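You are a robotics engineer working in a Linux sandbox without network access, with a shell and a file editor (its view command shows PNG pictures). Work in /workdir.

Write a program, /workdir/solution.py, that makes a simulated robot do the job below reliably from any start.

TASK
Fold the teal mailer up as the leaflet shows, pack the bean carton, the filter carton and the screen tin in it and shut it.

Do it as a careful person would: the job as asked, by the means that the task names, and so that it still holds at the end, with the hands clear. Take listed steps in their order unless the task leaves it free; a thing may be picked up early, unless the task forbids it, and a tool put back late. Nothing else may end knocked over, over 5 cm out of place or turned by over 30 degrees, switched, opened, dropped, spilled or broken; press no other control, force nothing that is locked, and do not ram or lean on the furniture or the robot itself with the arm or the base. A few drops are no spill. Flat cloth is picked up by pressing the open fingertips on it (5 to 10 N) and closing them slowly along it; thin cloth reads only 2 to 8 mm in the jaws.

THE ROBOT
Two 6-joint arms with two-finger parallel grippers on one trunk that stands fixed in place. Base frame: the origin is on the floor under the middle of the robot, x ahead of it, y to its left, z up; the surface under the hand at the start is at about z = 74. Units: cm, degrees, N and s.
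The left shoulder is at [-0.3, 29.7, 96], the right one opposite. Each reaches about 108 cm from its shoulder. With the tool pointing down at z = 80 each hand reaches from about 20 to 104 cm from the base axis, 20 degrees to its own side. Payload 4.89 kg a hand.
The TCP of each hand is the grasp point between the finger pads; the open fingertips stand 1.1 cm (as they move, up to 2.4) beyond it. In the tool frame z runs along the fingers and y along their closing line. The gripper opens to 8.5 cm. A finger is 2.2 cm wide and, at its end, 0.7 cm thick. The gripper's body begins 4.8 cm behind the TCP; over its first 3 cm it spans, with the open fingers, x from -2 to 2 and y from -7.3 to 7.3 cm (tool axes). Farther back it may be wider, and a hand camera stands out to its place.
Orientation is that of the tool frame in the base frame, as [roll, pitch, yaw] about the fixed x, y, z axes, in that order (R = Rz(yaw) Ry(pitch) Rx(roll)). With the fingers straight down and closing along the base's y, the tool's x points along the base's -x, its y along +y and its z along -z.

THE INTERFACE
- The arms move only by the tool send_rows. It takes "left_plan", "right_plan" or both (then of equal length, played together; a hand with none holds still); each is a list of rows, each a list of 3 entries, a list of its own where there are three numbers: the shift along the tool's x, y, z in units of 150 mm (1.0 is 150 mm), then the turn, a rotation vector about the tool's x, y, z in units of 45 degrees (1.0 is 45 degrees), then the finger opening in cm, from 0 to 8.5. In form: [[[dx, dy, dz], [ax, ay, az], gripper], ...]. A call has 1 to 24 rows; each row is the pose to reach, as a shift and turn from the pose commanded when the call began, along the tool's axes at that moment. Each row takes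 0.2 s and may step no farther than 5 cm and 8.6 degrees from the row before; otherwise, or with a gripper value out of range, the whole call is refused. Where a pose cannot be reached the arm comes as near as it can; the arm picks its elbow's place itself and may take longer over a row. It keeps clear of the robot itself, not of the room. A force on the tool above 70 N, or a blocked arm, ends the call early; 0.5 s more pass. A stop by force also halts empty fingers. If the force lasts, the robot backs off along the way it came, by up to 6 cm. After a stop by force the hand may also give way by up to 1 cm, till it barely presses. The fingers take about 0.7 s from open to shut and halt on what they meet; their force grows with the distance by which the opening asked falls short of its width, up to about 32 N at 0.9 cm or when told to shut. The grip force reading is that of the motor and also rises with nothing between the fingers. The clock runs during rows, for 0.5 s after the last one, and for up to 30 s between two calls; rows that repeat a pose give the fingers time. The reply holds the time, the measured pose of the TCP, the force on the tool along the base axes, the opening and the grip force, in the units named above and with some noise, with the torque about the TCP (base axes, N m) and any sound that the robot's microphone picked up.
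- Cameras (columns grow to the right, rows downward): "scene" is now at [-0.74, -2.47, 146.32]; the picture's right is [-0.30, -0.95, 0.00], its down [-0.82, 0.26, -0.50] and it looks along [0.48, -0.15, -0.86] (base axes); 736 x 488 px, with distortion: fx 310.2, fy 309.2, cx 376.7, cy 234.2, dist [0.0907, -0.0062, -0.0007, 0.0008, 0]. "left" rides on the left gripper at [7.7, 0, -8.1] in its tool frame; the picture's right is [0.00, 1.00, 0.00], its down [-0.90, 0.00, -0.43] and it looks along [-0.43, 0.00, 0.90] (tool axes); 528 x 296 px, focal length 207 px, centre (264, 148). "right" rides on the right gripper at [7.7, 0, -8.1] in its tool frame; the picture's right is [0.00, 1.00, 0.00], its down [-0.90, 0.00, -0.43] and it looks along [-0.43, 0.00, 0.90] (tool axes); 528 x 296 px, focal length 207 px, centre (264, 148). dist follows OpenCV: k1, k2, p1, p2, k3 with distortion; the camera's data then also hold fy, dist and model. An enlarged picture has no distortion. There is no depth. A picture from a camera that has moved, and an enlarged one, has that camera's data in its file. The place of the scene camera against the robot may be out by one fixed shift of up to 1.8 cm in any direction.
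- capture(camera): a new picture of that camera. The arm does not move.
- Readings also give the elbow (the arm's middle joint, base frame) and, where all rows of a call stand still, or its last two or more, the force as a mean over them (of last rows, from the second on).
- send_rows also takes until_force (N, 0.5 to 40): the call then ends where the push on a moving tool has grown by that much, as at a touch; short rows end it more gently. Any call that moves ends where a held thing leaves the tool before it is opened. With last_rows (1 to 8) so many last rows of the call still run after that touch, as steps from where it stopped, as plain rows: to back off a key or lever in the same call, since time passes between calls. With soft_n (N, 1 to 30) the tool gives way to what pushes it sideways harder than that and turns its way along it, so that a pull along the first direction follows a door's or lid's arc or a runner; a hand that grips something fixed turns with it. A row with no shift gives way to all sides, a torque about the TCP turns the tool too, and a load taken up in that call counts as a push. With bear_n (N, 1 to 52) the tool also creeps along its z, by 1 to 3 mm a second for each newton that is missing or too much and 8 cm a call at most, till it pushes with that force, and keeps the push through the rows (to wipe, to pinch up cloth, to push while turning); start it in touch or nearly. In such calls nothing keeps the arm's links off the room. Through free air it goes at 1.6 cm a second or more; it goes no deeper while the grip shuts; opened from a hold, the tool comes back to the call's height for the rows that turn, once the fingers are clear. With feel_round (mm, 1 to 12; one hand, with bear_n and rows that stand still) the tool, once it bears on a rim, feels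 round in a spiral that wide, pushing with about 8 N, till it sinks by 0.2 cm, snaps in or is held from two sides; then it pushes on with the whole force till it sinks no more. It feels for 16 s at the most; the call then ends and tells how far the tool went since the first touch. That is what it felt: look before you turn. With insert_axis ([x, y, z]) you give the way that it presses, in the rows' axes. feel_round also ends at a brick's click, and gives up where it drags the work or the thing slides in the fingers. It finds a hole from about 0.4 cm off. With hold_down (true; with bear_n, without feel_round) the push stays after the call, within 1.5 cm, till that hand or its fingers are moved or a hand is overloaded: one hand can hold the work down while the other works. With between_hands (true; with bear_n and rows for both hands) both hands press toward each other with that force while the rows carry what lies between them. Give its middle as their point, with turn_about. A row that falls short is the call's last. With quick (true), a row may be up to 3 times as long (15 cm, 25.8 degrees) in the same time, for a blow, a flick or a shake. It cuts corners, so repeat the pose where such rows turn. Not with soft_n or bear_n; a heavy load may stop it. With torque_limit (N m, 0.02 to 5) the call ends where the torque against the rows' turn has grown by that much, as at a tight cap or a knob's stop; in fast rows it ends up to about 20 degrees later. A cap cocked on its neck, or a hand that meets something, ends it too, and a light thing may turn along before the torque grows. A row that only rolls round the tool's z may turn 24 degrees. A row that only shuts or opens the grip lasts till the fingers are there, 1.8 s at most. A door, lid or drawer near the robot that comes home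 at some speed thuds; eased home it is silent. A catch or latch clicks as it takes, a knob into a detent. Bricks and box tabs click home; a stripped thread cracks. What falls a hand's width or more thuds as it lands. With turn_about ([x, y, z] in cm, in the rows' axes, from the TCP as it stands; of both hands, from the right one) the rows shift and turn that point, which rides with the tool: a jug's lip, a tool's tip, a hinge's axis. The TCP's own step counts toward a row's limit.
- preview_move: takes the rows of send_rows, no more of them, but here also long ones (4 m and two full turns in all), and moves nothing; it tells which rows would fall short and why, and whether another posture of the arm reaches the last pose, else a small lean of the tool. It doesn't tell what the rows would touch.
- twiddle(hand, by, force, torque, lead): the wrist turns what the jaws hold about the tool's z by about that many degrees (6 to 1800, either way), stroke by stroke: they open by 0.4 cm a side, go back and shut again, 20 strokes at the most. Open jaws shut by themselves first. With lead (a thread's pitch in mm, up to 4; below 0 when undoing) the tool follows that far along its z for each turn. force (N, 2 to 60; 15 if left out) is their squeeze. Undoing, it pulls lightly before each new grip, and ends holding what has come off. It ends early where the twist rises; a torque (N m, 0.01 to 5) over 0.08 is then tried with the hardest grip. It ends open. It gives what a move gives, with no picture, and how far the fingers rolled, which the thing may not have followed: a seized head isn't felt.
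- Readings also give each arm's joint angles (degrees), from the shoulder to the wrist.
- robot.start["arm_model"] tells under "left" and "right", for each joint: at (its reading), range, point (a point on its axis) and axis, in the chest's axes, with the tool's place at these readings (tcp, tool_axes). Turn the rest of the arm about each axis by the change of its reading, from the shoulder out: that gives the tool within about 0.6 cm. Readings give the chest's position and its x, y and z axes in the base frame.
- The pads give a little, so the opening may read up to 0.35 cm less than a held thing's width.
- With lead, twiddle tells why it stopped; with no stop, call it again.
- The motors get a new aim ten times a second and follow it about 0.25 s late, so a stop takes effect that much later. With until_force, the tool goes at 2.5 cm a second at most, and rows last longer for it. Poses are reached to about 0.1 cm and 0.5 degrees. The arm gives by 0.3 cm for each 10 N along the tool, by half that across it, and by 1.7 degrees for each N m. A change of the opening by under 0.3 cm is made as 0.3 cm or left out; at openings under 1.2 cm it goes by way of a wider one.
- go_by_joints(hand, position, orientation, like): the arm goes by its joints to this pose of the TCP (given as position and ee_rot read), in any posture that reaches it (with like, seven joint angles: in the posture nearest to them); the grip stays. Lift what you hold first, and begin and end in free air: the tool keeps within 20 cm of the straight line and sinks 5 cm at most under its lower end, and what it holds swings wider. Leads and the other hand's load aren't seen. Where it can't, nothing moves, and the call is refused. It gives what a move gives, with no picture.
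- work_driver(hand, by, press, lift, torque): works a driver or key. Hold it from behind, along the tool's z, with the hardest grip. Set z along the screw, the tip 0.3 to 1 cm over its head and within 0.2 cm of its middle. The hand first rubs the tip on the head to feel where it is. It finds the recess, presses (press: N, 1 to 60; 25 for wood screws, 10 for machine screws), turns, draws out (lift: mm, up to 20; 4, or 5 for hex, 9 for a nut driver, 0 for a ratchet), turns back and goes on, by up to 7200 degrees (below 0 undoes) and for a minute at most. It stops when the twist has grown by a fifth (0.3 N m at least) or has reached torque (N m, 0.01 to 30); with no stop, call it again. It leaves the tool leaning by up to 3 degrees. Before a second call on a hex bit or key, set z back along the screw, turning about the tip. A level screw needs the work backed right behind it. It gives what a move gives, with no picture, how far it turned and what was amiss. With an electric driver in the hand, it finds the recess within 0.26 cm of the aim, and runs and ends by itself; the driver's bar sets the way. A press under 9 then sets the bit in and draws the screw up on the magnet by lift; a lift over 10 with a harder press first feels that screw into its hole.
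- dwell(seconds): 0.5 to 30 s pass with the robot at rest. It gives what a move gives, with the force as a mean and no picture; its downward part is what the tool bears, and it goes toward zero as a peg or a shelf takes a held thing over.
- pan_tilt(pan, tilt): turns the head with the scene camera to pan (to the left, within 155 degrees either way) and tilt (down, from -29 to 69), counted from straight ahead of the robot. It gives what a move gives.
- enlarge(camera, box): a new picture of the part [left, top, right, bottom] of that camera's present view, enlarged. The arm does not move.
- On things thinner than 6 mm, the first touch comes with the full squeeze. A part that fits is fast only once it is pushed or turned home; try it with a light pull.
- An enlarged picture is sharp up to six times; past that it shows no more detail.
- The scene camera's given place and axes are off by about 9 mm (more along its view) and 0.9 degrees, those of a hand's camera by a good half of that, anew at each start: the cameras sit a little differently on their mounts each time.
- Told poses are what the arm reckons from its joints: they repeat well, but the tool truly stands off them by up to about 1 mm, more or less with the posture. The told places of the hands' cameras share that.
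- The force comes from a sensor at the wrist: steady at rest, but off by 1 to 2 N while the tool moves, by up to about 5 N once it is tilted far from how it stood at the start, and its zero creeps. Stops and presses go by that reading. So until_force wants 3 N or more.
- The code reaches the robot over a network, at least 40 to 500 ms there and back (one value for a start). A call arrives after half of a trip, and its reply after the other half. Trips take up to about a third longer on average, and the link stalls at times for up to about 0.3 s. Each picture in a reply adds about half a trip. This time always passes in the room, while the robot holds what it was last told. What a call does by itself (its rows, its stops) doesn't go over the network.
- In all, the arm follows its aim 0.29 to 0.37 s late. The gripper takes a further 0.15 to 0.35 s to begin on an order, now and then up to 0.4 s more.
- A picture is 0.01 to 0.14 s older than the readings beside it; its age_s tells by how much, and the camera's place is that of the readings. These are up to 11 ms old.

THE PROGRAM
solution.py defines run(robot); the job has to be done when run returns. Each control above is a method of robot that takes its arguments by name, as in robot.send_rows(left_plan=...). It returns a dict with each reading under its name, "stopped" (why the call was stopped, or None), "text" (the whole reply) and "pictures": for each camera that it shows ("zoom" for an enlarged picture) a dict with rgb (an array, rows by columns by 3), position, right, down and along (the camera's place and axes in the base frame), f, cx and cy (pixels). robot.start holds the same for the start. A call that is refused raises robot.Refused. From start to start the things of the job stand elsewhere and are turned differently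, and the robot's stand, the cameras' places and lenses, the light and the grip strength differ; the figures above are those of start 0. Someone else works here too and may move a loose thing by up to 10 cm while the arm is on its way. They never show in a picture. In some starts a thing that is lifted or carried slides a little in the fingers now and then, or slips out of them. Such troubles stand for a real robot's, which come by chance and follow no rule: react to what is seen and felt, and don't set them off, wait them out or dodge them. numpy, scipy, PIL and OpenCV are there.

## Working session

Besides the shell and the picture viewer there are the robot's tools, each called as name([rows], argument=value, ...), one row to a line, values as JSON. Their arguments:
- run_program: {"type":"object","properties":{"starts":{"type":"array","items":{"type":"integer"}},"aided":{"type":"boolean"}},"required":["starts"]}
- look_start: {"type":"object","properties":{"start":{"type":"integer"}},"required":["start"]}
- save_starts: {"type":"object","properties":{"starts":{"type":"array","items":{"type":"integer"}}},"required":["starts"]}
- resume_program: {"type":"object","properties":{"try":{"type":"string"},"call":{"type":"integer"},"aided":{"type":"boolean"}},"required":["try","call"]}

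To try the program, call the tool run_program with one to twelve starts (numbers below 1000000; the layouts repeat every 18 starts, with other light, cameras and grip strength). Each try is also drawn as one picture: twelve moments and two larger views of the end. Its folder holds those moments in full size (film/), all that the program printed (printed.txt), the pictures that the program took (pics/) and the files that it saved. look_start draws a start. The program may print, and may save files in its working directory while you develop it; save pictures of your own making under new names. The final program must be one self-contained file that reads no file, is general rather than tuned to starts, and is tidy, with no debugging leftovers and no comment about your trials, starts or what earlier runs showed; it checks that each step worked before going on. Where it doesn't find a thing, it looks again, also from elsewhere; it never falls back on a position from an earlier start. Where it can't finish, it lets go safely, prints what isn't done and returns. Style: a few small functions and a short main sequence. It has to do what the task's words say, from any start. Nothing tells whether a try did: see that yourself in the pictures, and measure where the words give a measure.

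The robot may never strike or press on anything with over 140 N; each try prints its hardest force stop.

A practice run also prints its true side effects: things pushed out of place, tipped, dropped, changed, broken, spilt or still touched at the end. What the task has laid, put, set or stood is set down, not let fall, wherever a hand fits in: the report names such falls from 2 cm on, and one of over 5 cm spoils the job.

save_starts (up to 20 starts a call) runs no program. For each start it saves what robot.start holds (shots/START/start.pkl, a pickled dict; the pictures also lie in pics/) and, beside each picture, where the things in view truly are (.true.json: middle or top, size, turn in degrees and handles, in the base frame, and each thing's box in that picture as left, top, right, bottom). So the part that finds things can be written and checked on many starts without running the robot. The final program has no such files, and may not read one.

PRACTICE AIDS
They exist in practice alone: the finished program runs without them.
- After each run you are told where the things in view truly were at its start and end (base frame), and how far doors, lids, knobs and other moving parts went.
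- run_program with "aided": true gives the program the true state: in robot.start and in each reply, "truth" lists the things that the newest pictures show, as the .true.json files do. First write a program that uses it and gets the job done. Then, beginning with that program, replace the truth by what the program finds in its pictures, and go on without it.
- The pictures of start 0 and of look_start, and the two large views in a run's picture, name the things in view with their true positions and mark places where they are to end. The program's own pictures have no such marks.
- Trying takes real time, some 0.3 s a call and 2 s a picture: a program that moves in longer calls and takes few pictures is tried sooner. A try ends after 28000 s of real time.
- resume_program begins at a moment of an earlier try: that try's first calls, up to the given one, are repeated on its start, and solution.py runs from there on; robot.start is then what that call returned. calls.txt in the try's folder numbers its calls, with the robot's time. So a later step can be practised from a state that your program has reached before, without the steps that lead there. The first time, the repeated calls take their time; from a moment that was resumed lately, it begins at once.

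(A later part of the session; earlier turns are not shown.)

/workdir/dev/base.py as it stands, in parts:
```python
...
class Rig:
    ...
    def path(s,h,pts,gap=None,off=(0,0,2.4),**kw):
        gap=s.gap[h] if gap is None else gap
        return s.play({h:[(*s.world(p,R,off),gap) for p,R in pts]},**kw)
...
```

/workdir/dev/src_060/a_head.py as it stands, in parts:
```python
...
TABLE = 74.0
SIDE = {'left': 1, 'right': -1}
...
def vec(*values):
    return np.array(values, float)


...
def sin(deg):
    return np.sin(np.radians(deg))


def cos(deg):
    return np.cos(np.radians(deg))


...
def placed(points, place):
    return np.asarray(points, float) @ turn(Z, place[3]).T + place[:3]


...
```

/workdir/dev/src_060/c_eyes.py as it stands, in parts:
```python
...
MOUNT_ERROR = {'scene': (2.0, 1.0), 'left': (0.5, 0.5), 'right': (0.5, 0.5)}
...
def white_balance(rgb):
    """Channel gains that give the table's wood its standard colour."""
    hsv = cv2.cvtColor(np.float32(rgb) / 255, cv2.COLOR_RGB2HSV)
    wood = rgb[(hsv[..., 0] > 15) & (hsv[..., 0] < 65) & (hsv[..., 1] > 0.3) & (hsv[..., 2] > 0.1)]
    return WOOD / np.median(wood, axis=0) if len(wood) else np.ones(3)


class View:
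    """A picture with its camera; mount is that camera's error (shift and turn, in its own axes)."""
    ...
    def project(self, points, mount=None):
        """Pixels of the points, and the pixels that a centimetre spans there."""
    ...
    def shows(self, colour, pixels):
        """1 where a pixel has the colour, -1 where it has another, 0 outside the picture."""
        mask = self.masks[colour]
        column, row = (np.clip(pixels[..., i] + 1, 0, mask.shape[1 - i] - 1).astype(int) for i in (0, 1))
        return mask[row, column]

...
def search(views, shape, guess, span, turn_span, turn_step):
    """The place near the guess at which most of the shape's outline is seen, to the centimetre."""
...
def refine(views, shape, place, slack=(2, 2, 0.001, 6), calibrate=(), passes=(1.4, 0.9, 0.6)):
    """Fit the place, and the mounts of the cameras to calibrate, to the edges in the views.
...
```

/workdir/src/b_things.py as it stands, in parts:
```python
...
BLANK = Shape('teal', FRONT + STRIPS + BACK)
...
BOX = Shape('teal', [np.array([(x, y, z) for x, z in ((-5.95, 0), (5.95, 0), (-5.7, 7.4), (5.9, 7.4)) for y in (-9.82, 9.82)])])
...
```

View /tmp/m.png

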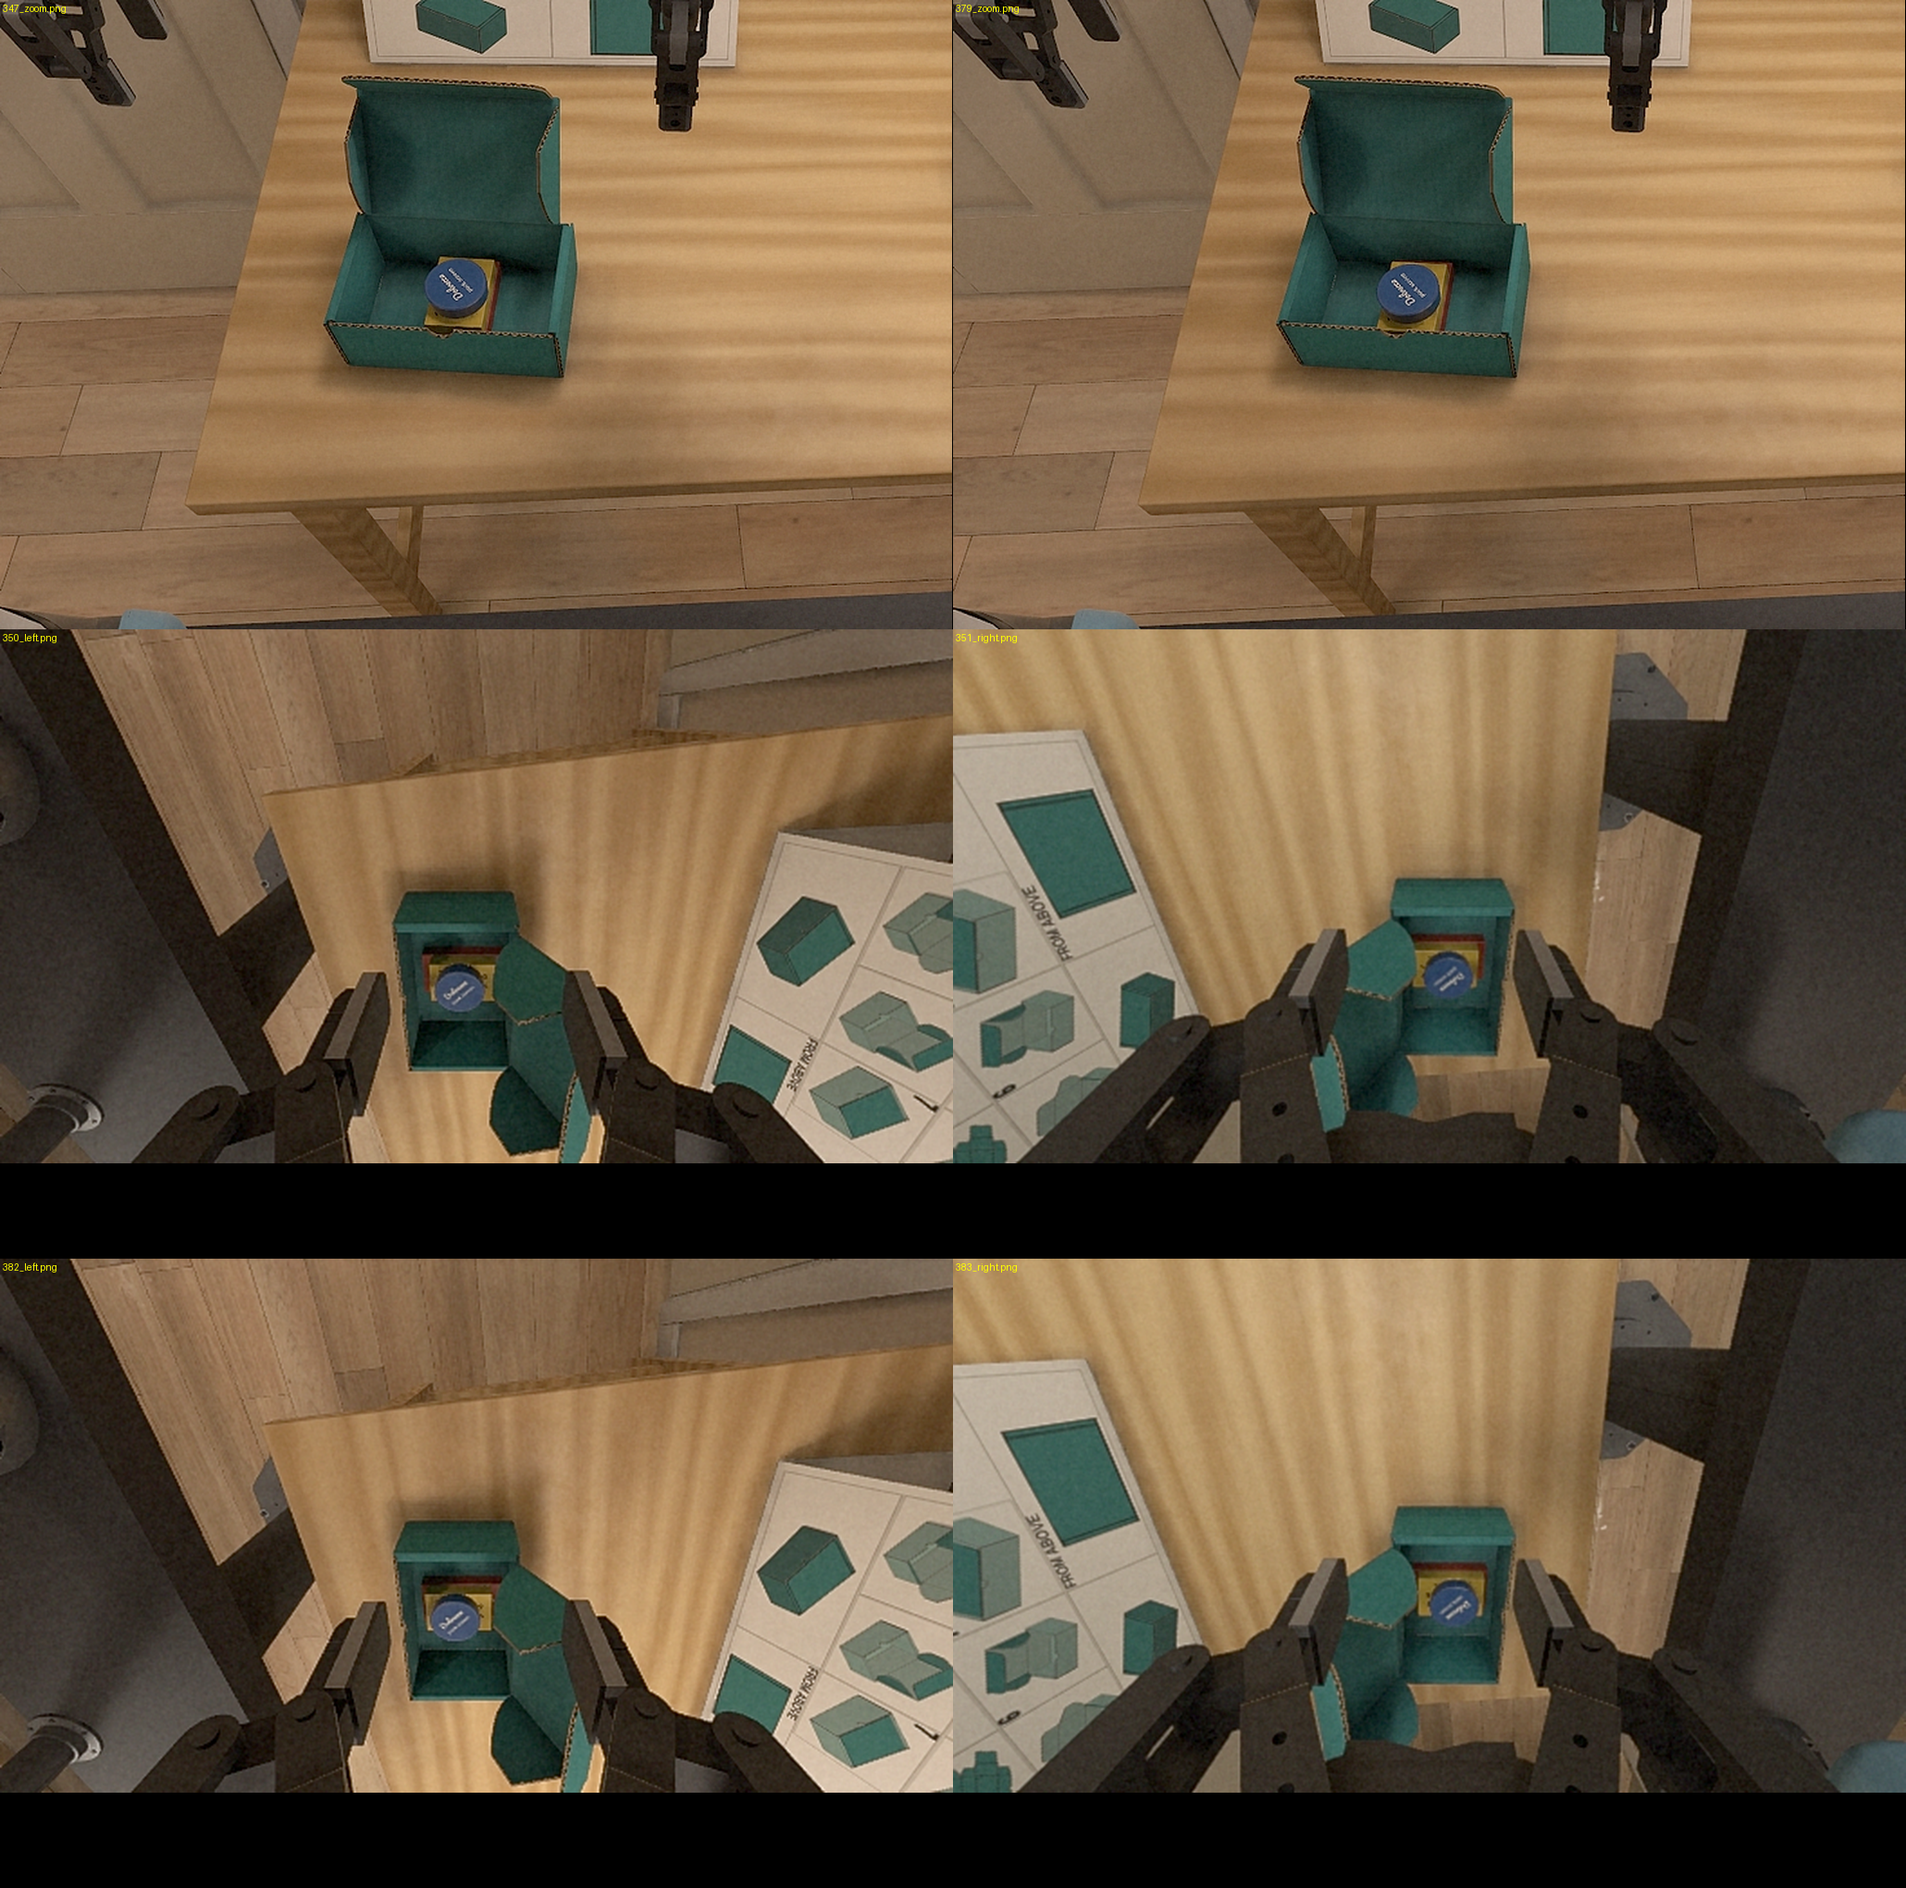

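```bash
cd /workdir; cat src/e_fold.py; cat src/z_debug.py; ls dev; ls runs/066_start204; cat runs/066_start204/pics/350_left.json
```

```text
# ---------------------------------------------------------------- front and back wall

class Flap:
    """An edge of the flat blank that two open fingertips swing up about a crease."""

    def __init__(self, hinge, spot, normal, gap, first):
        self.hinge, self.axis = vec(hinge, 0, 0.15), -np.sign(hinge) * Y
        self.spot, self.out, self.gap = vec(*spot, 0), unit(normal), gap
        self.along, self.apart = np.cross(self.out, Z), gap + 1.6
        self.first = first * np.sign(self.along[1])

    def pose(self, swing, slant, depth=0.0, inset=0.0, roll=0.0, yaw=0.0, on=0):
        """slant: lean from the card's normal; depth: tips past the edge; on: the finger meant (1 first, -1 second)."""
        facing = np.sign(self.out[0])
        upright = aim(-Z, -facing * self.out)
        axes = turn(self.along, -slant) @ turn(Z, -yaw * self.first) @ turn(self.out, -roll * self.first) @ upright
        aside = on * self.first * self.apart / 2
        point = self.spot + aside * self.along - inset * self.out - depth * (Z * cos(min(slant, 90)) + self.out * sin(min(slant, 90)))
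        pose = tips_at(point, axes, self.gap, 1.1 * facing, aside * np.sign(upright[:, 1] @ self.along))
        return swung(pose, self.hinge, self.axis, swing)


FRONT_EDGE = Flap(-5.9, (-13.1, -5.3), -X, 5.0, 1)
WING_EDGE = Flap(5.9, (22.6, 12.05), (0.937, 0.35, 0), 3.2, -1)


def bear_down(rig, hand, force):
    rig.shift(hand, -2 * Z, until_force=4)
    for _ in range(4):
        short = force - rig.force(hand)[2]
        if short > 3:
            rig.shift(hand, -min(0.5, short / 30) * Z)


def pin_floor(rig, hand, pose):
    come_over(rig, hand, moved(pose, vec(3, 4 * SIDE[hand], 3)))
    rig.go(hand, moved(pose, 7 * Z), moved(pose, 1.2 * Z))
    rig.shift(hand, -2.5 * Z, until_force=4)
    rig.go(hand, *[rig.now(hand)] * 8, bear_n=30, hold_down=True)


def unpin_floor(rig, hand):
    rig.shift(hand, 3.5 * Z)
    rig.sync(hand)
    rig.shift(hand, vec(3, 4 * SIDE[hand], 12))


def down_to_table(rig, hand, pose):
    """From just above the pose, feel for the table and stay a hair above it."""
    if rig.go(hand, moved(pose, -0.6 * Z), until_force=3):
        rig.shift(hand, 0.06 * Z)
    else:
        rig.go(hand, pose)


def lean_on(rig, hand, way, force):
    """Move that way till the fingers press on an edge with the force. Tells whether they met one."""
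    rest = rig.force(hand)
    for distance in (1.8, 1.0):
        rig.shift(hand, distance * way, until_force=4)
        rig.shift(hand, 0.25 * way)
        push = (rest - rig.force(hand)) @ way
        if push > 3:
            rig.shift(hand, np.clip((force - push) / 25, -0.2, 0.2) * way)
            return True
    return False


def get_under(rig, hand, flap, swing, force):
    """Lift the edge by the friction of one fingertip, then roll the other one in under it."""
    beside = flap.pose(0, 0, inset=-0.8, yaw=4, on=1)
    rig.go(hand, moved(beside, vec(0, 12 * SIDE[hand], 10) - 4 * flap.out), moved(beside, 3 * Z), moved(beside, 0.7 * Z))
    down_to_table(rig, hand, beside)
    if not lean_on(rig, hand, -flap.out, force):
        return
    give = force / 25
    offset = rig.now(hand).at - flap.pose(0, 0, inset=give, yaw=4, on=1).at
    note(rig, f'edge offset {offset}', True)  # DBG
    roll = np.degrees(1.2 / flap.apart)

    def lifted(angle, share=1.0, **twist):
        return moved(flap.pose(angle, angle, inset=share * give, **twist), offset)

    rig.go(hand, *[lifted(angle, yaw=4, on=1) for angle in np.linspace(0, swing, 6)[1:]])
    rig.go(hand, *[lifted(swing, yaw=y, roll=r * roll, on=1) for y, r in ((4, 0.33), (4, 0.67), (4, 1), (2, 1), (0, 1))],
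           *[lifted(swing, 0.8, yaw=y, roll=r * roll, on=-1, depth=1.2) for y, r in ((-2, 1), (-4, 1), (-4, 0.5), (-4, 0))],
           lifted(swing, 0.6, on=-1, depth=1.2))


def crease(rig, hand, poses, what):
    """Bend a wall far past upright and hold it there, so that it stays up."""
    rest = rig.force(hand)
    rig.go(hand, *poses)
    need(np.linalg.norm(rig.force(hand) - rest) > 4, f'the {what} did not come up')
    rig.wait(9)


def turn_blank(rig):
    """Square the blank up, with a hand in each notch between ear and wing, if its front lies under the left shoulder."""
    def in_notch(hand, y, z=0.0):
        return reflected(tips_at((13.9, y, z), aim(-Z, Y), 0), SIDE[hand])

    for _ in range(3):
        x, y, _ = placed(FRONT_EDGE.spot, rig.place)
        if x > 24 or y < 21:
            return
        rig.play({hand: [in_notch(hand, 19, 14), in_notch(hand, 17.5, 0.7)] for hand in SIDE})
        for hand in SIDE:
            down_to_table(rig, hand, in_notch(hand, 17.5))
        poses = {hand: [in_notch(hand, 13.4, rig.now(hand).at[2] - tip_reach(0))] for hand in SIDE}
        rig.play(poses, step=1.0)
        rig.place = np.r_[rig.place[:3] + vec(1, -5, 0), 0]
        rig.play(poses, step=1.0)
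        rig.play({hand: [in_notch(hand, 15, 2), in_notch(hand, 19, 14)] for hand in SIDE})
        find_mailer(rig)


def fold_front(rig):
    def push(angle):
        return FRONT_EDGE.pose(angle, 1.15 * angle - 3, 1.5)

    turn_blank(rig)
    pin_floor(rig, 'left', tips_at((2.5, 3.0, 0.3), lean(X, 35), 8.5, dx=-1.1))
    get_under(rig, 'right', FRONT_EDGE, 18, 9.5)
    rig.go('right', *map(push, (25, 32, 40, 50, 60, 70, 80, 90)))
    crease(rig, 'right', map(push, range(100, 151, 10)), 'front wall')
    rig.go('right', *map(push, (135, 120, 105, 90, 75)), moved(push(75), vec(0, -2, 4)), tips_at((-9, -16, 14), DOWN, 5.0))
    unpin_floor(rig, 'left')
    rig.shape = FRONT_UP


def behind_back(angle, radius=5.7, y=5.0):
    """Shut fingers on the outside of the back wall, which stands at that angle, or of the lid above it."""
    normal = vec(sin(angle), 0, -cos(angle))
    return against(vec(5.9 + radius * cos(angle), y, 0.15 + radius * sin(angle)) + 0.15 * normal, normal, lean(X, 52, Y), 0)


def fold_back(rig):
    """Raise lid and back wall by the edge of a wing, then slide down their outside to the wall."""
    pin_floor(rig, 'right', tips_at((-3.3, -1.5, 0.3), lean(-X, 14), 7.0, dx=1.1))
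    get_under(rig, 'left', WING_EDGE, 7.5, 7.5)
    rig.go('left', *[WING_EDGE.pose(a, a + min(22, 1.5 * (a - 7.5)), 1.6, 0.1) for a in (12, 18, 25, 32, 40, 50, 60, 70, 80)])
    rig.go('left', WING_EDGE.pose(85, 115, 3.0), behind_back(85, 13, 10.5), behind_back(85, 11, 7), behind_back(85), behind_back(92))
    crease(rig, 'left', map(behind_back, (100, 110, 120, 130, 140, 150, 157)), 'back wall')
    rig.go('left', *map(behind_back, (135, 120, 105, 90, 70)), moved(behind_back(70), vec(2, 0, -2.5)),
           tips_at((11, 13, 3), lean(X + Y, 52, Y), 0), tips_at((11, 22, 8), lean(Y, 20, Y), 0), moved(watching('left', 20), 5 * Y))
    unpin_floor(rig, 'right')
    rig.shape = WALLS_UP


# ---------------------------------------------------------------- ears and side walls

def on_front_wall(side):
    return opened(tips_at((-5.9, 4.5 * side, 4.3), lean(side * Y, 25, side * Y), 0), 6.0)


def slide_into_reach(rig):
    """Slide the mailer, which one hand holds, to where both hands can work all round it."""
    x, y, z, yaw = rig.place
    forward = max(0, 46 - x)
    goal = vec(x + forward, max(y, min(y + forward / 2, 27)), z, np.clip(yaw, -7, 10))
    if np.abs(goal - rig.place).max() > 1:
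        poses, rig.place = {hand: [rig.now(hand)] for hand in SIDE}, goal
        rig.play(poses, step=1.5)


def behind_ear(side, end, angle):
    """The inner finger on the ear of the back (end 1) or front (-1) wall, bent in by that angle.

    The back ear is pushed low down, or the wall would rise with it and dig it into the side strip.
    """
    normal, along = vec(end * cos(angle), side * sin(angle), 0), vec(-end * sin(angle), side * cos(angle), 0)
    tilt, radius, height, gap = 0, 3.6, 4.0, 4.5
    if end > 0:
        tilt, radius, height, gap = (np.interp(angle, (30, 90, 105), values) for values in ((45, 10, 0), (4.4, 3.6, 3.6), (2.4, 3.6, 4.0), (0, 0, 4.5)))
    return against(vec(5.9 * end, 9.5 * side, height) + radius * along + 0.15 * normal, normal, lean(side * Y, tilt), gap, -side)


def fold_ear(rig, hand, end):
    side = SIDE[hand]
    first, last = behind_ear(side, end, -26), behind_ear(side, end, 70)
    rig.go(hand, moved(first, vec(0, 6 * side, 10)), moved(first, vec(0.8, 3.5 * side, 2)), first, *[behind_ear(side, end, angle) for angle in (0, 15, 30)])
    for angles in ((45,), (60, 75)):
        rig.go(hand, *[behind_ear(side, end, angle) for angle in angles])
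        need(np.linalg.norm(rig.force(hand)) < 9, f'a {hand} ear jams')
    rig.go(hand, *[behind_ear(side, end, angle) for angle in (90, 105, 120, 135, 155)])
    rig.wait(7)
    rig.go(hand, *[behind_ear(side, end, angle) for angle in (130, 110, 90)], last, moved(last, vec(0, 3 * side, 8)))


def fold_ears(rig, hand):
    side = SIDE[hand]
    take_hold(rig, OTHER[hand], on_front_wall(-side), 0.3, 'front wall')
    slide_into_reach(rig)
    for end in (1, -1):
        fold_ear(rig, hand, end)
    rig.go(hand, moved(watching(hand, 14), -2 * X))
    view = rig.look(hand)
    for end in (1, -1):
        behind = placed([(7.6 * end, y * side, 0) for y in (10, 10.6, 11.2)], rig.place)
        note(rig, f'ear check {view.shows("teal", view.project(behind)[0])}')  # DBG
        need(view.shows('teal', view.project(behind)[0]).sum() < 0, f'a {hand} ear still sticks out')
    let_go(rig, OTHER[hand], 4.0)


def under_strip(side, rise, roll=0.0, out=0.0):
    """Shut fingers under the end of the side strip, which rises at that angle from a floor rolled so far."""
    y, z = 19.6 * cos(roll) - 9.8 + 15.3 * cos(rise) + out, 19.6 * sin(roll) + 15.3 * sin(rise)
    return tips_at((-3.1, y * side, z), lean(side * Y, 25), 0, dy=-1.5 * side, dz=-2.7)


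def on_strip(side, outer, top, inner, gap, tilt, down=4.5):
    """The inner finger that far down the inner wall, the strip's three creases being bent so far."""
    def way(angle):
        return vec(0, side * cos(angle), sin(angle))

    normal = way(outer + top + inner - 90)
    point = vec(-3.1, 9.8 * side, 0.15) + 7.34 * way(outer) + 0.66 * way(outer + top) + down * way(outer + top + inner)
    return against(point + 0.15 * normal, normal, lean(side * Y, tilt), gap, -side)


def astride_side(side, height, gap):
    return opened(tips_at((-3.1, 9.47 * side, height), DOWN, 1.0), gap)


def raise_strip(rig, hand):
    """The other hand tips the mailer, so that this one gets under the strip and brings it up and over."""
    side, hold = SIDE[hand], rig.now(OTHER[hand])

    def tipped(roll):
        return swung(hold, (0, -9.8 * side, 0), side * X, roll)

    def under(roll):
        return under_strip(side, np.degrees(np.arcsin((34.9 * sin(9) - 19.6 * sin(roll)) / 15.3)), roll)

    beside, rolls = under_strip(side, 9, 9, 2.5), (7, 5, 3, 1, 0)
    rig.play({hand: [moved(beside, 12 * Z), beside, under_strip(side, 9, 9, 0.2)], OTHER[hand]: [hold, tipped(9), tipped(9)]}, step=3)
    rig.play({hand: [under(roll) for roll in rolls], OTHER[hand]: [tipped(roll) for roll in rolls]})
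    rig.go(hand, *[under_strip(side, rise) for rise in (28, 36, 45, 55, 65)], on_strip(side, 78, 0, 0, 0, 25), on_strip(side, 90, 0, 0, 0, 22))
    bends = ((15, 0, 1.5, 20), (30, 0, 3, 18), (45, 0, 4.5, 16), (55, 10, 5.8, 14), (55, 25, 5.8, 12), (55, 35, 5.8, 10))
    rig.go(hand, *[on_strip(side, 90, *bend) for bend in bends])


def catch_strip(rig, hand):
    """Take astride a strip that has sprung half open, and bring its outer wall upright."""
    def outside(angle):
        normal = vec(0, side * sin(angle), -cos(angle))
        point = vec(-3.1, side * (9.8 + 6.3 * cos(angle)), 0.15 + 6.3 * sin(angle)) + 0.15 * normal
        return against(point, normal, lean(side * Y, 76 - 0.55 * angle), 6.5, side)

    side = SIDE[hand]
    rig.go(hand, moved(outside(33), vec(0, 8 * side, 12)), backed(outside(33), 7), *map(outside, (33, 45, 60, 75, 90)))
    rig.go(hand, on_strip(side, 90, 55, 35, 5.8, 10), on_strip(side, 90, 65, 45, 5.8, 8))


def bring_strip_up(rig, hand):
    rig.go(hand, watching(hand))
    view, end = rig.look(hand), placed([(x, 23 * SIDE[hand], 0.3) for x in range(-4, 5)], rig.place)
    note(rig, f'strip end {view.shows("teal", view.project(end)[0])}')  # DBG
    (raise_strip if view.shows('teal', view.project(end)[0]).sum() > 0 else catch_strip)(rig, hand)


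def close_strip(rig, hand):
    """Bring the inner wall down and pinch it low, so that its tabs slide over the floor. Tells whether it closed."""
    side = SIDE[hand]
    for bend in ((65, 40, 5.8, 8), (70, 50, 5.6, 5, 5), (75, 60, 5.3, 0, 5.7), (80, 67, 4.4, 0, 6.1), (85, 73, 3.3, 0, 6.2), (88, 81, 2.1, 0, 6.2)):
        rig.go(hand, on_strip(side, 90, *bend))
    rig.go(hand, astride_side(side, 1.2, 1.3))
    rig.grip(hand, 0)
    for lift in (0.45, 0.45, 0.45, 0.3, 0, 0):
        if rig.gap(hand) > 1.15:
            rig.shift(hand, lift * Z)
    return 0.7 < rig.gap(hand) <= 1.15


def press_tabs(rig, hand, clicks):
    """Ease the pinch, so that the tabs find their slots, and press the wall down with the palm or in a new pinch.

    Tells whether so many clicks have been heard.
    """
    by_palm, in_pinch = (1.3, 1.0, 1.3, 12), (2.2, 3.3, 0, 36)
    rig.shift(hand, -2 * Z, until_force=4)
    for ease, height, gap, force in (by_palm, in_pinch, in_pinch, by_palm, in_pinch, in_pinch):
        rig.grip(hand, ease)
        rig.go(hand, astride_side(SIDE[hand], height, ease))
        rig.grip(hand, gap)
        for _ in range(10):
            if rig.clicks < clicks and rig.force(hand)[2] < force:
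                rig.shift(hand, -0.22 * Z)
        if rig.clicks < clicks:
            rig.shift(hand, -2 * Z, until_force=4)
        if rig.clicks >= clicks:
            rig.grip(hand, 2.2)
            return True
    return False


def lock_strip(rig, hand):
    side, clicks = SIDE[hand], rig.clicks + 2
    if not (close_strip(rig, hand) and press_tabs(rig, hand, clicks)):
        # The strip has to spring open beside the fingers, or they would lift the mailer by it.
        rig.go(hand, astride_side(side, 3.6, 3.0), *[on_strip(side, 90, *bend) for bend in ((70, 60, 5, 0), (55, 45, 7, 5), (45, 30, 8.5, 10))])
        rig.go(hand, moved(rig.now(hand), vec(0, 3 * side, 6)))
        raise Missed(f'the {hand} tabs did not click home')


def on_lid(pose, wall, lid):
    """A pose at the flat lid, carried along as the back wall and the lid are bent by these angles."""
    return swung(swung(pose, (13.2, 0, 0.15), -Y, lid), (5.9, 0, 0.15), -Y, wall)


def prop_lid(rig, hand):
    """Bring the back wall upright by the edge of a wing."""
    def prop(wall, lid):
        return reflected(on_lid(WING_EDGE.pose(0, wall + lid + 0.7 * (wall - 57), 2.0), wall, lid), side)

    side = SIDE[hand]
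    first = prop(64, -38)
    rig.go(hand, tips_at((2, 22 * side, 22), DOWN, 3.2), moved(first, vec(0, 9 * side, 8)), moved(first, 7 * side * Y), first)
    rig.go(hand, *[prop(*angles) for angles in ((72, -30), (80, -27), (86, -24), (89, -18))], step=1.5)


def unprop_lid(rig, hand):
    last = rig.now(hand)
    rig.go(hand, moved(last, vec(3, 9 * SIDE[hand], 0)), moved(last, vec(0, 12 * SIDE[hand], 8)))


def fold_right_side(rig):
    take_hold(rig, 'left', on_front_wall(1), 0.3, 'front wall')
    prop_lid(rig, 'right')  # A sagging back wall would catch its ear on the top of the side wall.
    unprop_lid(rig, 'right')
    bring_strip_up(rig, 'right')
    let_go(rig, 'left', 4.0)
    prop_lid(rig, 'left')
    lock_strip(rig, 'right')
    unprop_lid(rig, 'left')
    let_go(rig, 'right', back=12)
    rig.shape = ONE_SIDE_UP


def fold_left_side(rig):
    take_hold(rig, 'right', astride_side(-1, 3.5, 3.5), 0.95, 'right wall')
    bring_strip_up(rig, 'left')
    lock_strip(rig, 'left')
    for hand in SIDE:
        let_go(rig, hand, back=12)
    rig.shape = BOX


# ---------------------------------------------------------------- tuck flap and wings

LID = -29


def hold_side(rig, hand):
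    take_hold(rig, hand, opened(tips_at((-2.0, 9.47 * SIDE[hand], 4.6), lean(-X, 15), 1.0), 3.5), 0.95, f'{hand} wall')


def on_tuck(bend, lid, gap):
    pose = opened(tips_at((27.4, 4.3, 0.15), aim(-X - Y, -X), 0), gap)
    return on_lid(swung(pose, (24.67, 0, 0.15), -Y, bend), 89.5, lid)


def fold_tuck(rig):
    hold_side(rig, 'right')
    first = on_tuck(0, LID, 7)
    rig.go('left', moved(backed(first, 7), vec(-8, 6, 5)), backed(first, 7), first)
    need(rig.grip('left', 0) > 0.15, 'the fingers missed the tuck flap')
    rig.go('left', *[on_tuck(bend, LID - bend / 7, 0) for bend in range(15, 121, 15)])
    rig.wait(5)
    rig.go('left', *[on_tuck(bend, LID - (bend - 65) / 4, 0) for bend in (105, 90, 70)])
    need(rig.gap('left') > 0.15, 'the tuck flap slid out of the fingers')
    let_go(rig, 'left', back=7)
    let_go(rig, 'right')


def fold_wing(rig, hand):
    """Turn the wing in a pinch, then squeeze it toward the lid between the two fingers."""
    side = SIDE[hand]
    axes = aim(-side * Y * cos(30) - X * sin(30), -X)

    def pinch(bend, gap):
        return on_lid(swung(opened(tips_at((19.0, 11.5 * side, 0.15), axes, 0), gap), (0, 8.7 * side, 0.15), side * X, bend), 89.5, LID)

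    def push(bend, gap, off=0.0):
        normal = vec(0, side * sin(bend), -cos(bend))
        point = vec(19.8, side * (8.7 + 4.8 * cos(bend)), 0.15 + 4.8 * sin(bend)) + (0.15 + off) * normal
        return on_lid(against(point, normal, axes, gap, int(np.sign(axes[2, 1]))), 89.5, LID)

    def squeeze(gap):
        return on_lid(tips_at((19.8, 4.8 * side, gap / 2), axes, gap), 89.5, LID)

    hold_side(rig, OTHER[hand])
    first = backed(pinch(0, 6), 6.5)
    rig.go(hand, moved(first, vec(-5, 3 * side, 4)), first, pinch(0, 6))
    need(rig.grip(hand, 0) > 0.15, f'the fingers missed the {hand} wing')
    rig.go(hand, *[pinch(bend, 0) for bend in (*range(15, 106, 15), 90, 75, 60)])
    need(rig.gap(hand) > 0.15, f'the {hand} wing slid out of the fingers')
    let_go(rig, hand, back=6)
    rig.go(hand, backed(pinch(30, 7), 8), push(55, 7.5, 3), *[push(bend, 7.5) for bend in (60, 75, 90)], push(110, 6.0), push(130, 4.2))
    rig.go(hand, squeeze(3.0), squeeze(1.6))
    rig.wait(7)
    rig.go(hand, push(130, 4.6), push(110, 6.5), push(90, 7.5), push(90, 7.5, 6))
    let_go(rig, OTHER[hand])




# ---- development only
import json, sys
np.set_printoptions(precision=2, suppress=True, linewidth=250)
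LOG = open('log.txt', 'w'); COUNT = [0]; KNOWN = {}
FIRST, LAST, STATE = 0, 99, None
def truth_of(r):
    t = r.get('truth', []); t = t['things'] if isinstance(t, dict) else t
    return {th['name']: th for th in t}
def angles(r):
    t = truth_of(r); m = t.get('teal mailer', {})
    return ' '.join(f"{''.join(w[0] for w in n.split()[2:])}={th['now']:.0f}" for n, th in sorted(t.items()) if 'now' in th and 'mailer' in n and abs(th['now']) > 1.5) + (f" @{m['centre']} {m['yaw'] + 90:.0f} t{m.get('tilt')}" if m else '')
def trace(rig, control, arguments):
    COUNT[0] += 1; r = rig.last; f = sys._getframe(2)
    while f.f_code.co_name in ('play', 'go', 'shift', 'grip', 'wait', 'look', 'zoom', '<listcomp>'): f = f.f_back
    out = f"{COUNT[0]} t{r['time']:.0f} {f.f_code.co_name}:{f.f_lineno}"
    for h in SIDE:
        if h + '_plan' in arguments:
            p = rig.from_base(rig.measured(h, 0)); out += f" {h[0]} {p.at + p.axes[:, 2] * tip_reach(min(8.5, max(0, rig.gap(h))))} F{np.round(rig.force(h), 1)} g{rig.gap(h)}"
    if control != 'send_rows': out += f" {control} {arguments.get('camera', '')}"
    extra = [l[:150] for l in r['text'].split('\n') if not l.startswith(('left', 'right', 'chest', 'head', 'time')) and 'as was asked' not in l and control in ('send_rows', 'dwell') and l.strip()]
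    print(out, 'TOUCH' if r['stopped'] and 'as was asked' in r['stopped'] else '', '|', angles(r), *(['!!', extra] if extra else []), file=LOG, flush=True)
def note(rig, text, more=None):
    if isinstance(more, str) and more in truth_of(rig.last): th = truth_of(rig.last)[more]; text += f" true {th['centre']} {th['yaw']} t{th.get('tilt')}"
    print('#', COUNT[0], text, '|', angles(rig.last), file=LOG, flush=True)
    if text.startswith('=='): print('STATE', json.dumps(dict(call=COUNT[0], place=rig.place.tolist(), gaps={h: rig.told[h].gap for h in SIDE}, mounts={k: v.round(3).tolist() for k, v in rig.mounts.items()}, gains={k: v.round(3).tolist() for k, v in rig.gains.items()}, shape=[k for k, v in globals().items() if v is rig.shape][0])), file=LOG, flush=True)
def resume(rig, steps):
    if STATE:
        COUNT[0] = STATE['call']; rig.place = vec(*STATE['place']); rig.shape = globals()[STATE['shape']]
        rig.mounts = {k: vec(*v) for k, v in STATE['mounts'].items()}; rig.gains = {k: vec(*v) for k, v in STATE['gains'].items()}
        rig.told = {h: opened(rig.told[h], STATE['gaps'][h]) for h in SIDE}; rig.scene = rig.look('scene')
    return steps[FIRST:LAST]
def fail_once(name):
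    real = globals()[name]
    def once(*a):
        globals()[name] = real; return False
    globals()[name] = once
allshots.py
base.py
build.sh
chroma.py
dbuild.py
debug_053.py
debug_059.py
e1.py
e2.py
e3.py
e4.py
final_v1.py
geo.py
lg.sh
lib.py
lib_v1.py
lk.sh
lock.py
maskv.py
mk.sh
mock.py
mont.py
off.py
ops.py
ops_planC.py
ops_v1.py
out.sh
pk.sh
rect.py
ser.py
src_060
sweep.py
x_head.py
xbuild.py
calls.txt
film
film.png
pics
printed.txt
solution.py
{"position": [50.08, 39.1, 112.03], "right": [0.9945, -0.1046, -0.0027], "down": [-0.0933, -0.8983, 0.4292], "along": [-0.0473, -0.4267, -0.9032], "f": 206.6, "cx": 264.0, "cy": 148.0, "age_s": 0.026}
```

```bash
cd /workdir; cat > dev/lidoff.py <<'EOF'
# lidoff.py run... : offline replay of the survey and of the looks at the lid
import sys, json, glob, os, numpy as np, cv2, pickle
from PIL import Image
src=''.join(open('/workdir/src/'+f).read() for f in ('a_head.py','a2_poses.py','b_things.py','c_eyes.py'))
exec(src)
np.set_printoptions(precision=2, suppress=True, linewidth=250)
def load(f):
    p=json.load(open(f[:-4]+'.json')); p['rgb']=np.array(Image.open(f).convert('RGB'))
    return {k:(np.array(v) if isinstance(v,list) else v) for k,v in p.items()}
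def camof(f):
    c=os.path.basename(f)[:-4].split('_')[1]; return 'scene' if c=='zoom' else c
def prep(run):
    cache=f'/tmp/lid_{run}.pkl'
    if os.path.exists(cache): return pickle.load(open(cache,'rb'))
    fs=sorted(glob.glob(f'/workdir/runs/{run}/pics/*.png')); fs=[f for f in fs if not os.path.basename(f).startswith('000')]
    mounts={c:np.zeros(6) for c in MOUNT_ERROR}; gains={}
    def view(f):
        p=load(f); c=camof(f)
        if c not in gains: gains[c]=white_balance(p['rgb'])
        return View(c,p,mounts[c],gains[c])
    scene=view(fs[0])
    place,seen=refine([scene],BLANK,search([scene],BLANK,vec(47,12,TABLE,0),26,42,3),calibrate=['scene'])
    close=view(fs[1]); views=[view(f) for f in fs[2:6]]
    p2,_=refine(views,BLANK,search(views,BLANK,place,6,3,3),calibrate=list(SIDE))
    mounts['scene'][:3]+=close.axes.T@(p2-place)[:3]
    place,seen=refine(views+[close],BLANK,p2,calibrate=list(MOUNT_ERROR))
    cams=[os.path.basename(f)[:-4].split('_')[1] for f in fs]
    groups=[i for i in range(len(fs)-4) if cams[i:i+5]==['zoom','left','right','left','right'] and i>20 and len(fs)-i<=20]
    out=[]
    for i in groups:
        vs=[view(f) for f in fs[i:i+5]]
        mid=(vs[1].picture['position']+vs[2].picture['position'])/2; d=vs[1].picture['position']-vs[2].picture['position']
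        yaw=np.degrees(np.arctan2(-d[0],d[1])); g=np.r_[mid[:2]-2*vec(cos(yaw),sin(yaw)),TABLE,yaw]
        pl,seen=refine(vs[:3],BOX,search(vs[:3],BOX,g,11,15,3))
        out.append((fs[i:i+5],pl,seen))
    res=(mounts,gains,out); pickle.dump(res,open(cache,'wb')); return res
def looks(run):
    mounts,gains,out=prep(run)
    for fs,pl,seen in out:
        yield fs,pl,seen,[View(camof(f),load(f),mounts[camof(f)],gains[camof(f)]) for f in fs]
if __name__=='__main__':
    for run in sys.argv[1:]:
        for fs,pl,seen,vs in looks(run):
            angles=np.arange(-20,91,2); s=[]
            for v,side in zip(vs[3:],(1,-1)):
                edge=placed([(5.9-9.5*sin(a),-8.4*side,7.6+9.5*cos(a)) for a in angles],pl)
                s.append(v.shows('teal',v.project(edge)[0])>0)
            print(run,os.path.basename(fs[0])[:3],f'{seen:.0f}',*["".join(".#"[int(k)] for k in q) for q in s],min(angles[s[0]&s[1]],default=90))
EOF
python dev/lidoff.py $(ls runs | grep ^066)
```

```text
066_start200 350 156 ##############.......................................### ##############......................................#### -20
066_start200 378 221 .....................................................### ....................................................#### 86
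066_start201 368 155 .##############......................................### #.##############.....................................### -16
066_start201 397 218 .....................................................### .....................................................### 86
066_start202 412 160 #############.......................................#### ##############.......................................### -20
066_start202 442 225 ....................................................#### ....................................................#### 84
066_start203 348 162 ##############.......................................### ###############.....................................#### -20
066_start203 375 221 .....................................................### .....................................................### 86
066_start204 347 158 ##############......................................#### .....................................................### 86
066_start204 379 161 ##############......................................#### ....................................................#### 84
066_start205 367 158 ######.#######.......................................### ..############.......................................### -16
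066_start205 395 223 .....................................................### ....................................................#### 86
066_start206 366 159 #############.......................................#### ###############.....................................#### -20
066_start206 396 220 ....................................................#### .....................................................### 86
066_start207 367 155 ##############.......................................### ###############......................................### -20
066_start207 396 220 ....................................................#### .....................................................### 86
066_start208 350 156 ##############.......................................### ###############.....................................#### -20
066_start208 378 218 .....................................................### .....................................................### 86
```

```bash
cd /workdir; cat > /tmp/v.py <<'EOF'
import sys; sys.path.insert(0,'/workdir/dev')
from lidoff import *
rows=[]
for run,k in (('066_start204',0),('066_start205',0),('066_start205',1)):
    fs,pl,seen,vs=list(looks(run))[k]
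    mounts,gains,_=prep(run); print(run,gains)
    row=[]
    for v,side in zip(vs[3:],(1,-1)):
        edge=placed([(5.9-9.5*sin(a),-8.4*side,7.6+9.5*cos(a)) for a in range(-20,91,5)],pl)
        im=np.clip(v.picture['rgb']*gains[v.camera],0,255).astype(np.uint8)
        m=np.zeros_like(im)
        for n,c in (('teal',(0,200,160)),('red',(220,0,0)),('yellow',(240,240,0)),('blue',(0,0,255))): m[v.masks[n][1:-1,1:-1]>0]=c
        for I in (im,m):
            I=cv2.resize(I[100:296,170:360],None,fx=2.4,fy=2.4)
            for p in v.project(edge)[0]: cv2.circle(I,tuple(int(t) for t in (p-(170,100))*2.4),2,(255,0,255),-1)
            row.append(I)
    rows.append(np.hstack(row))
Image.fromarray(np.vstack(rows)).save('/tmp/m.png')
EOF
python /tmp/v.py
```

```text
066_start204 {'scene': array([1.55, 1.44, 1.2 ]), 'left': array([1.62, 1.53, 1.37]), 'right': array([1.23, 1.18, 1.13])}
066_start205 {'scene': array([1.34, 1.29, 1.15]), 'left': array([1.25, 1.25, 1.15]), 'right': array([1.7 , 1.67, 1.73])}
066_start205 {'scene': array([1.34, 1.29, 1.15]), 'left': array([1.25, 1.25, 1.15]), 'right': array([1.7 , 1.67, 1.73])}
```

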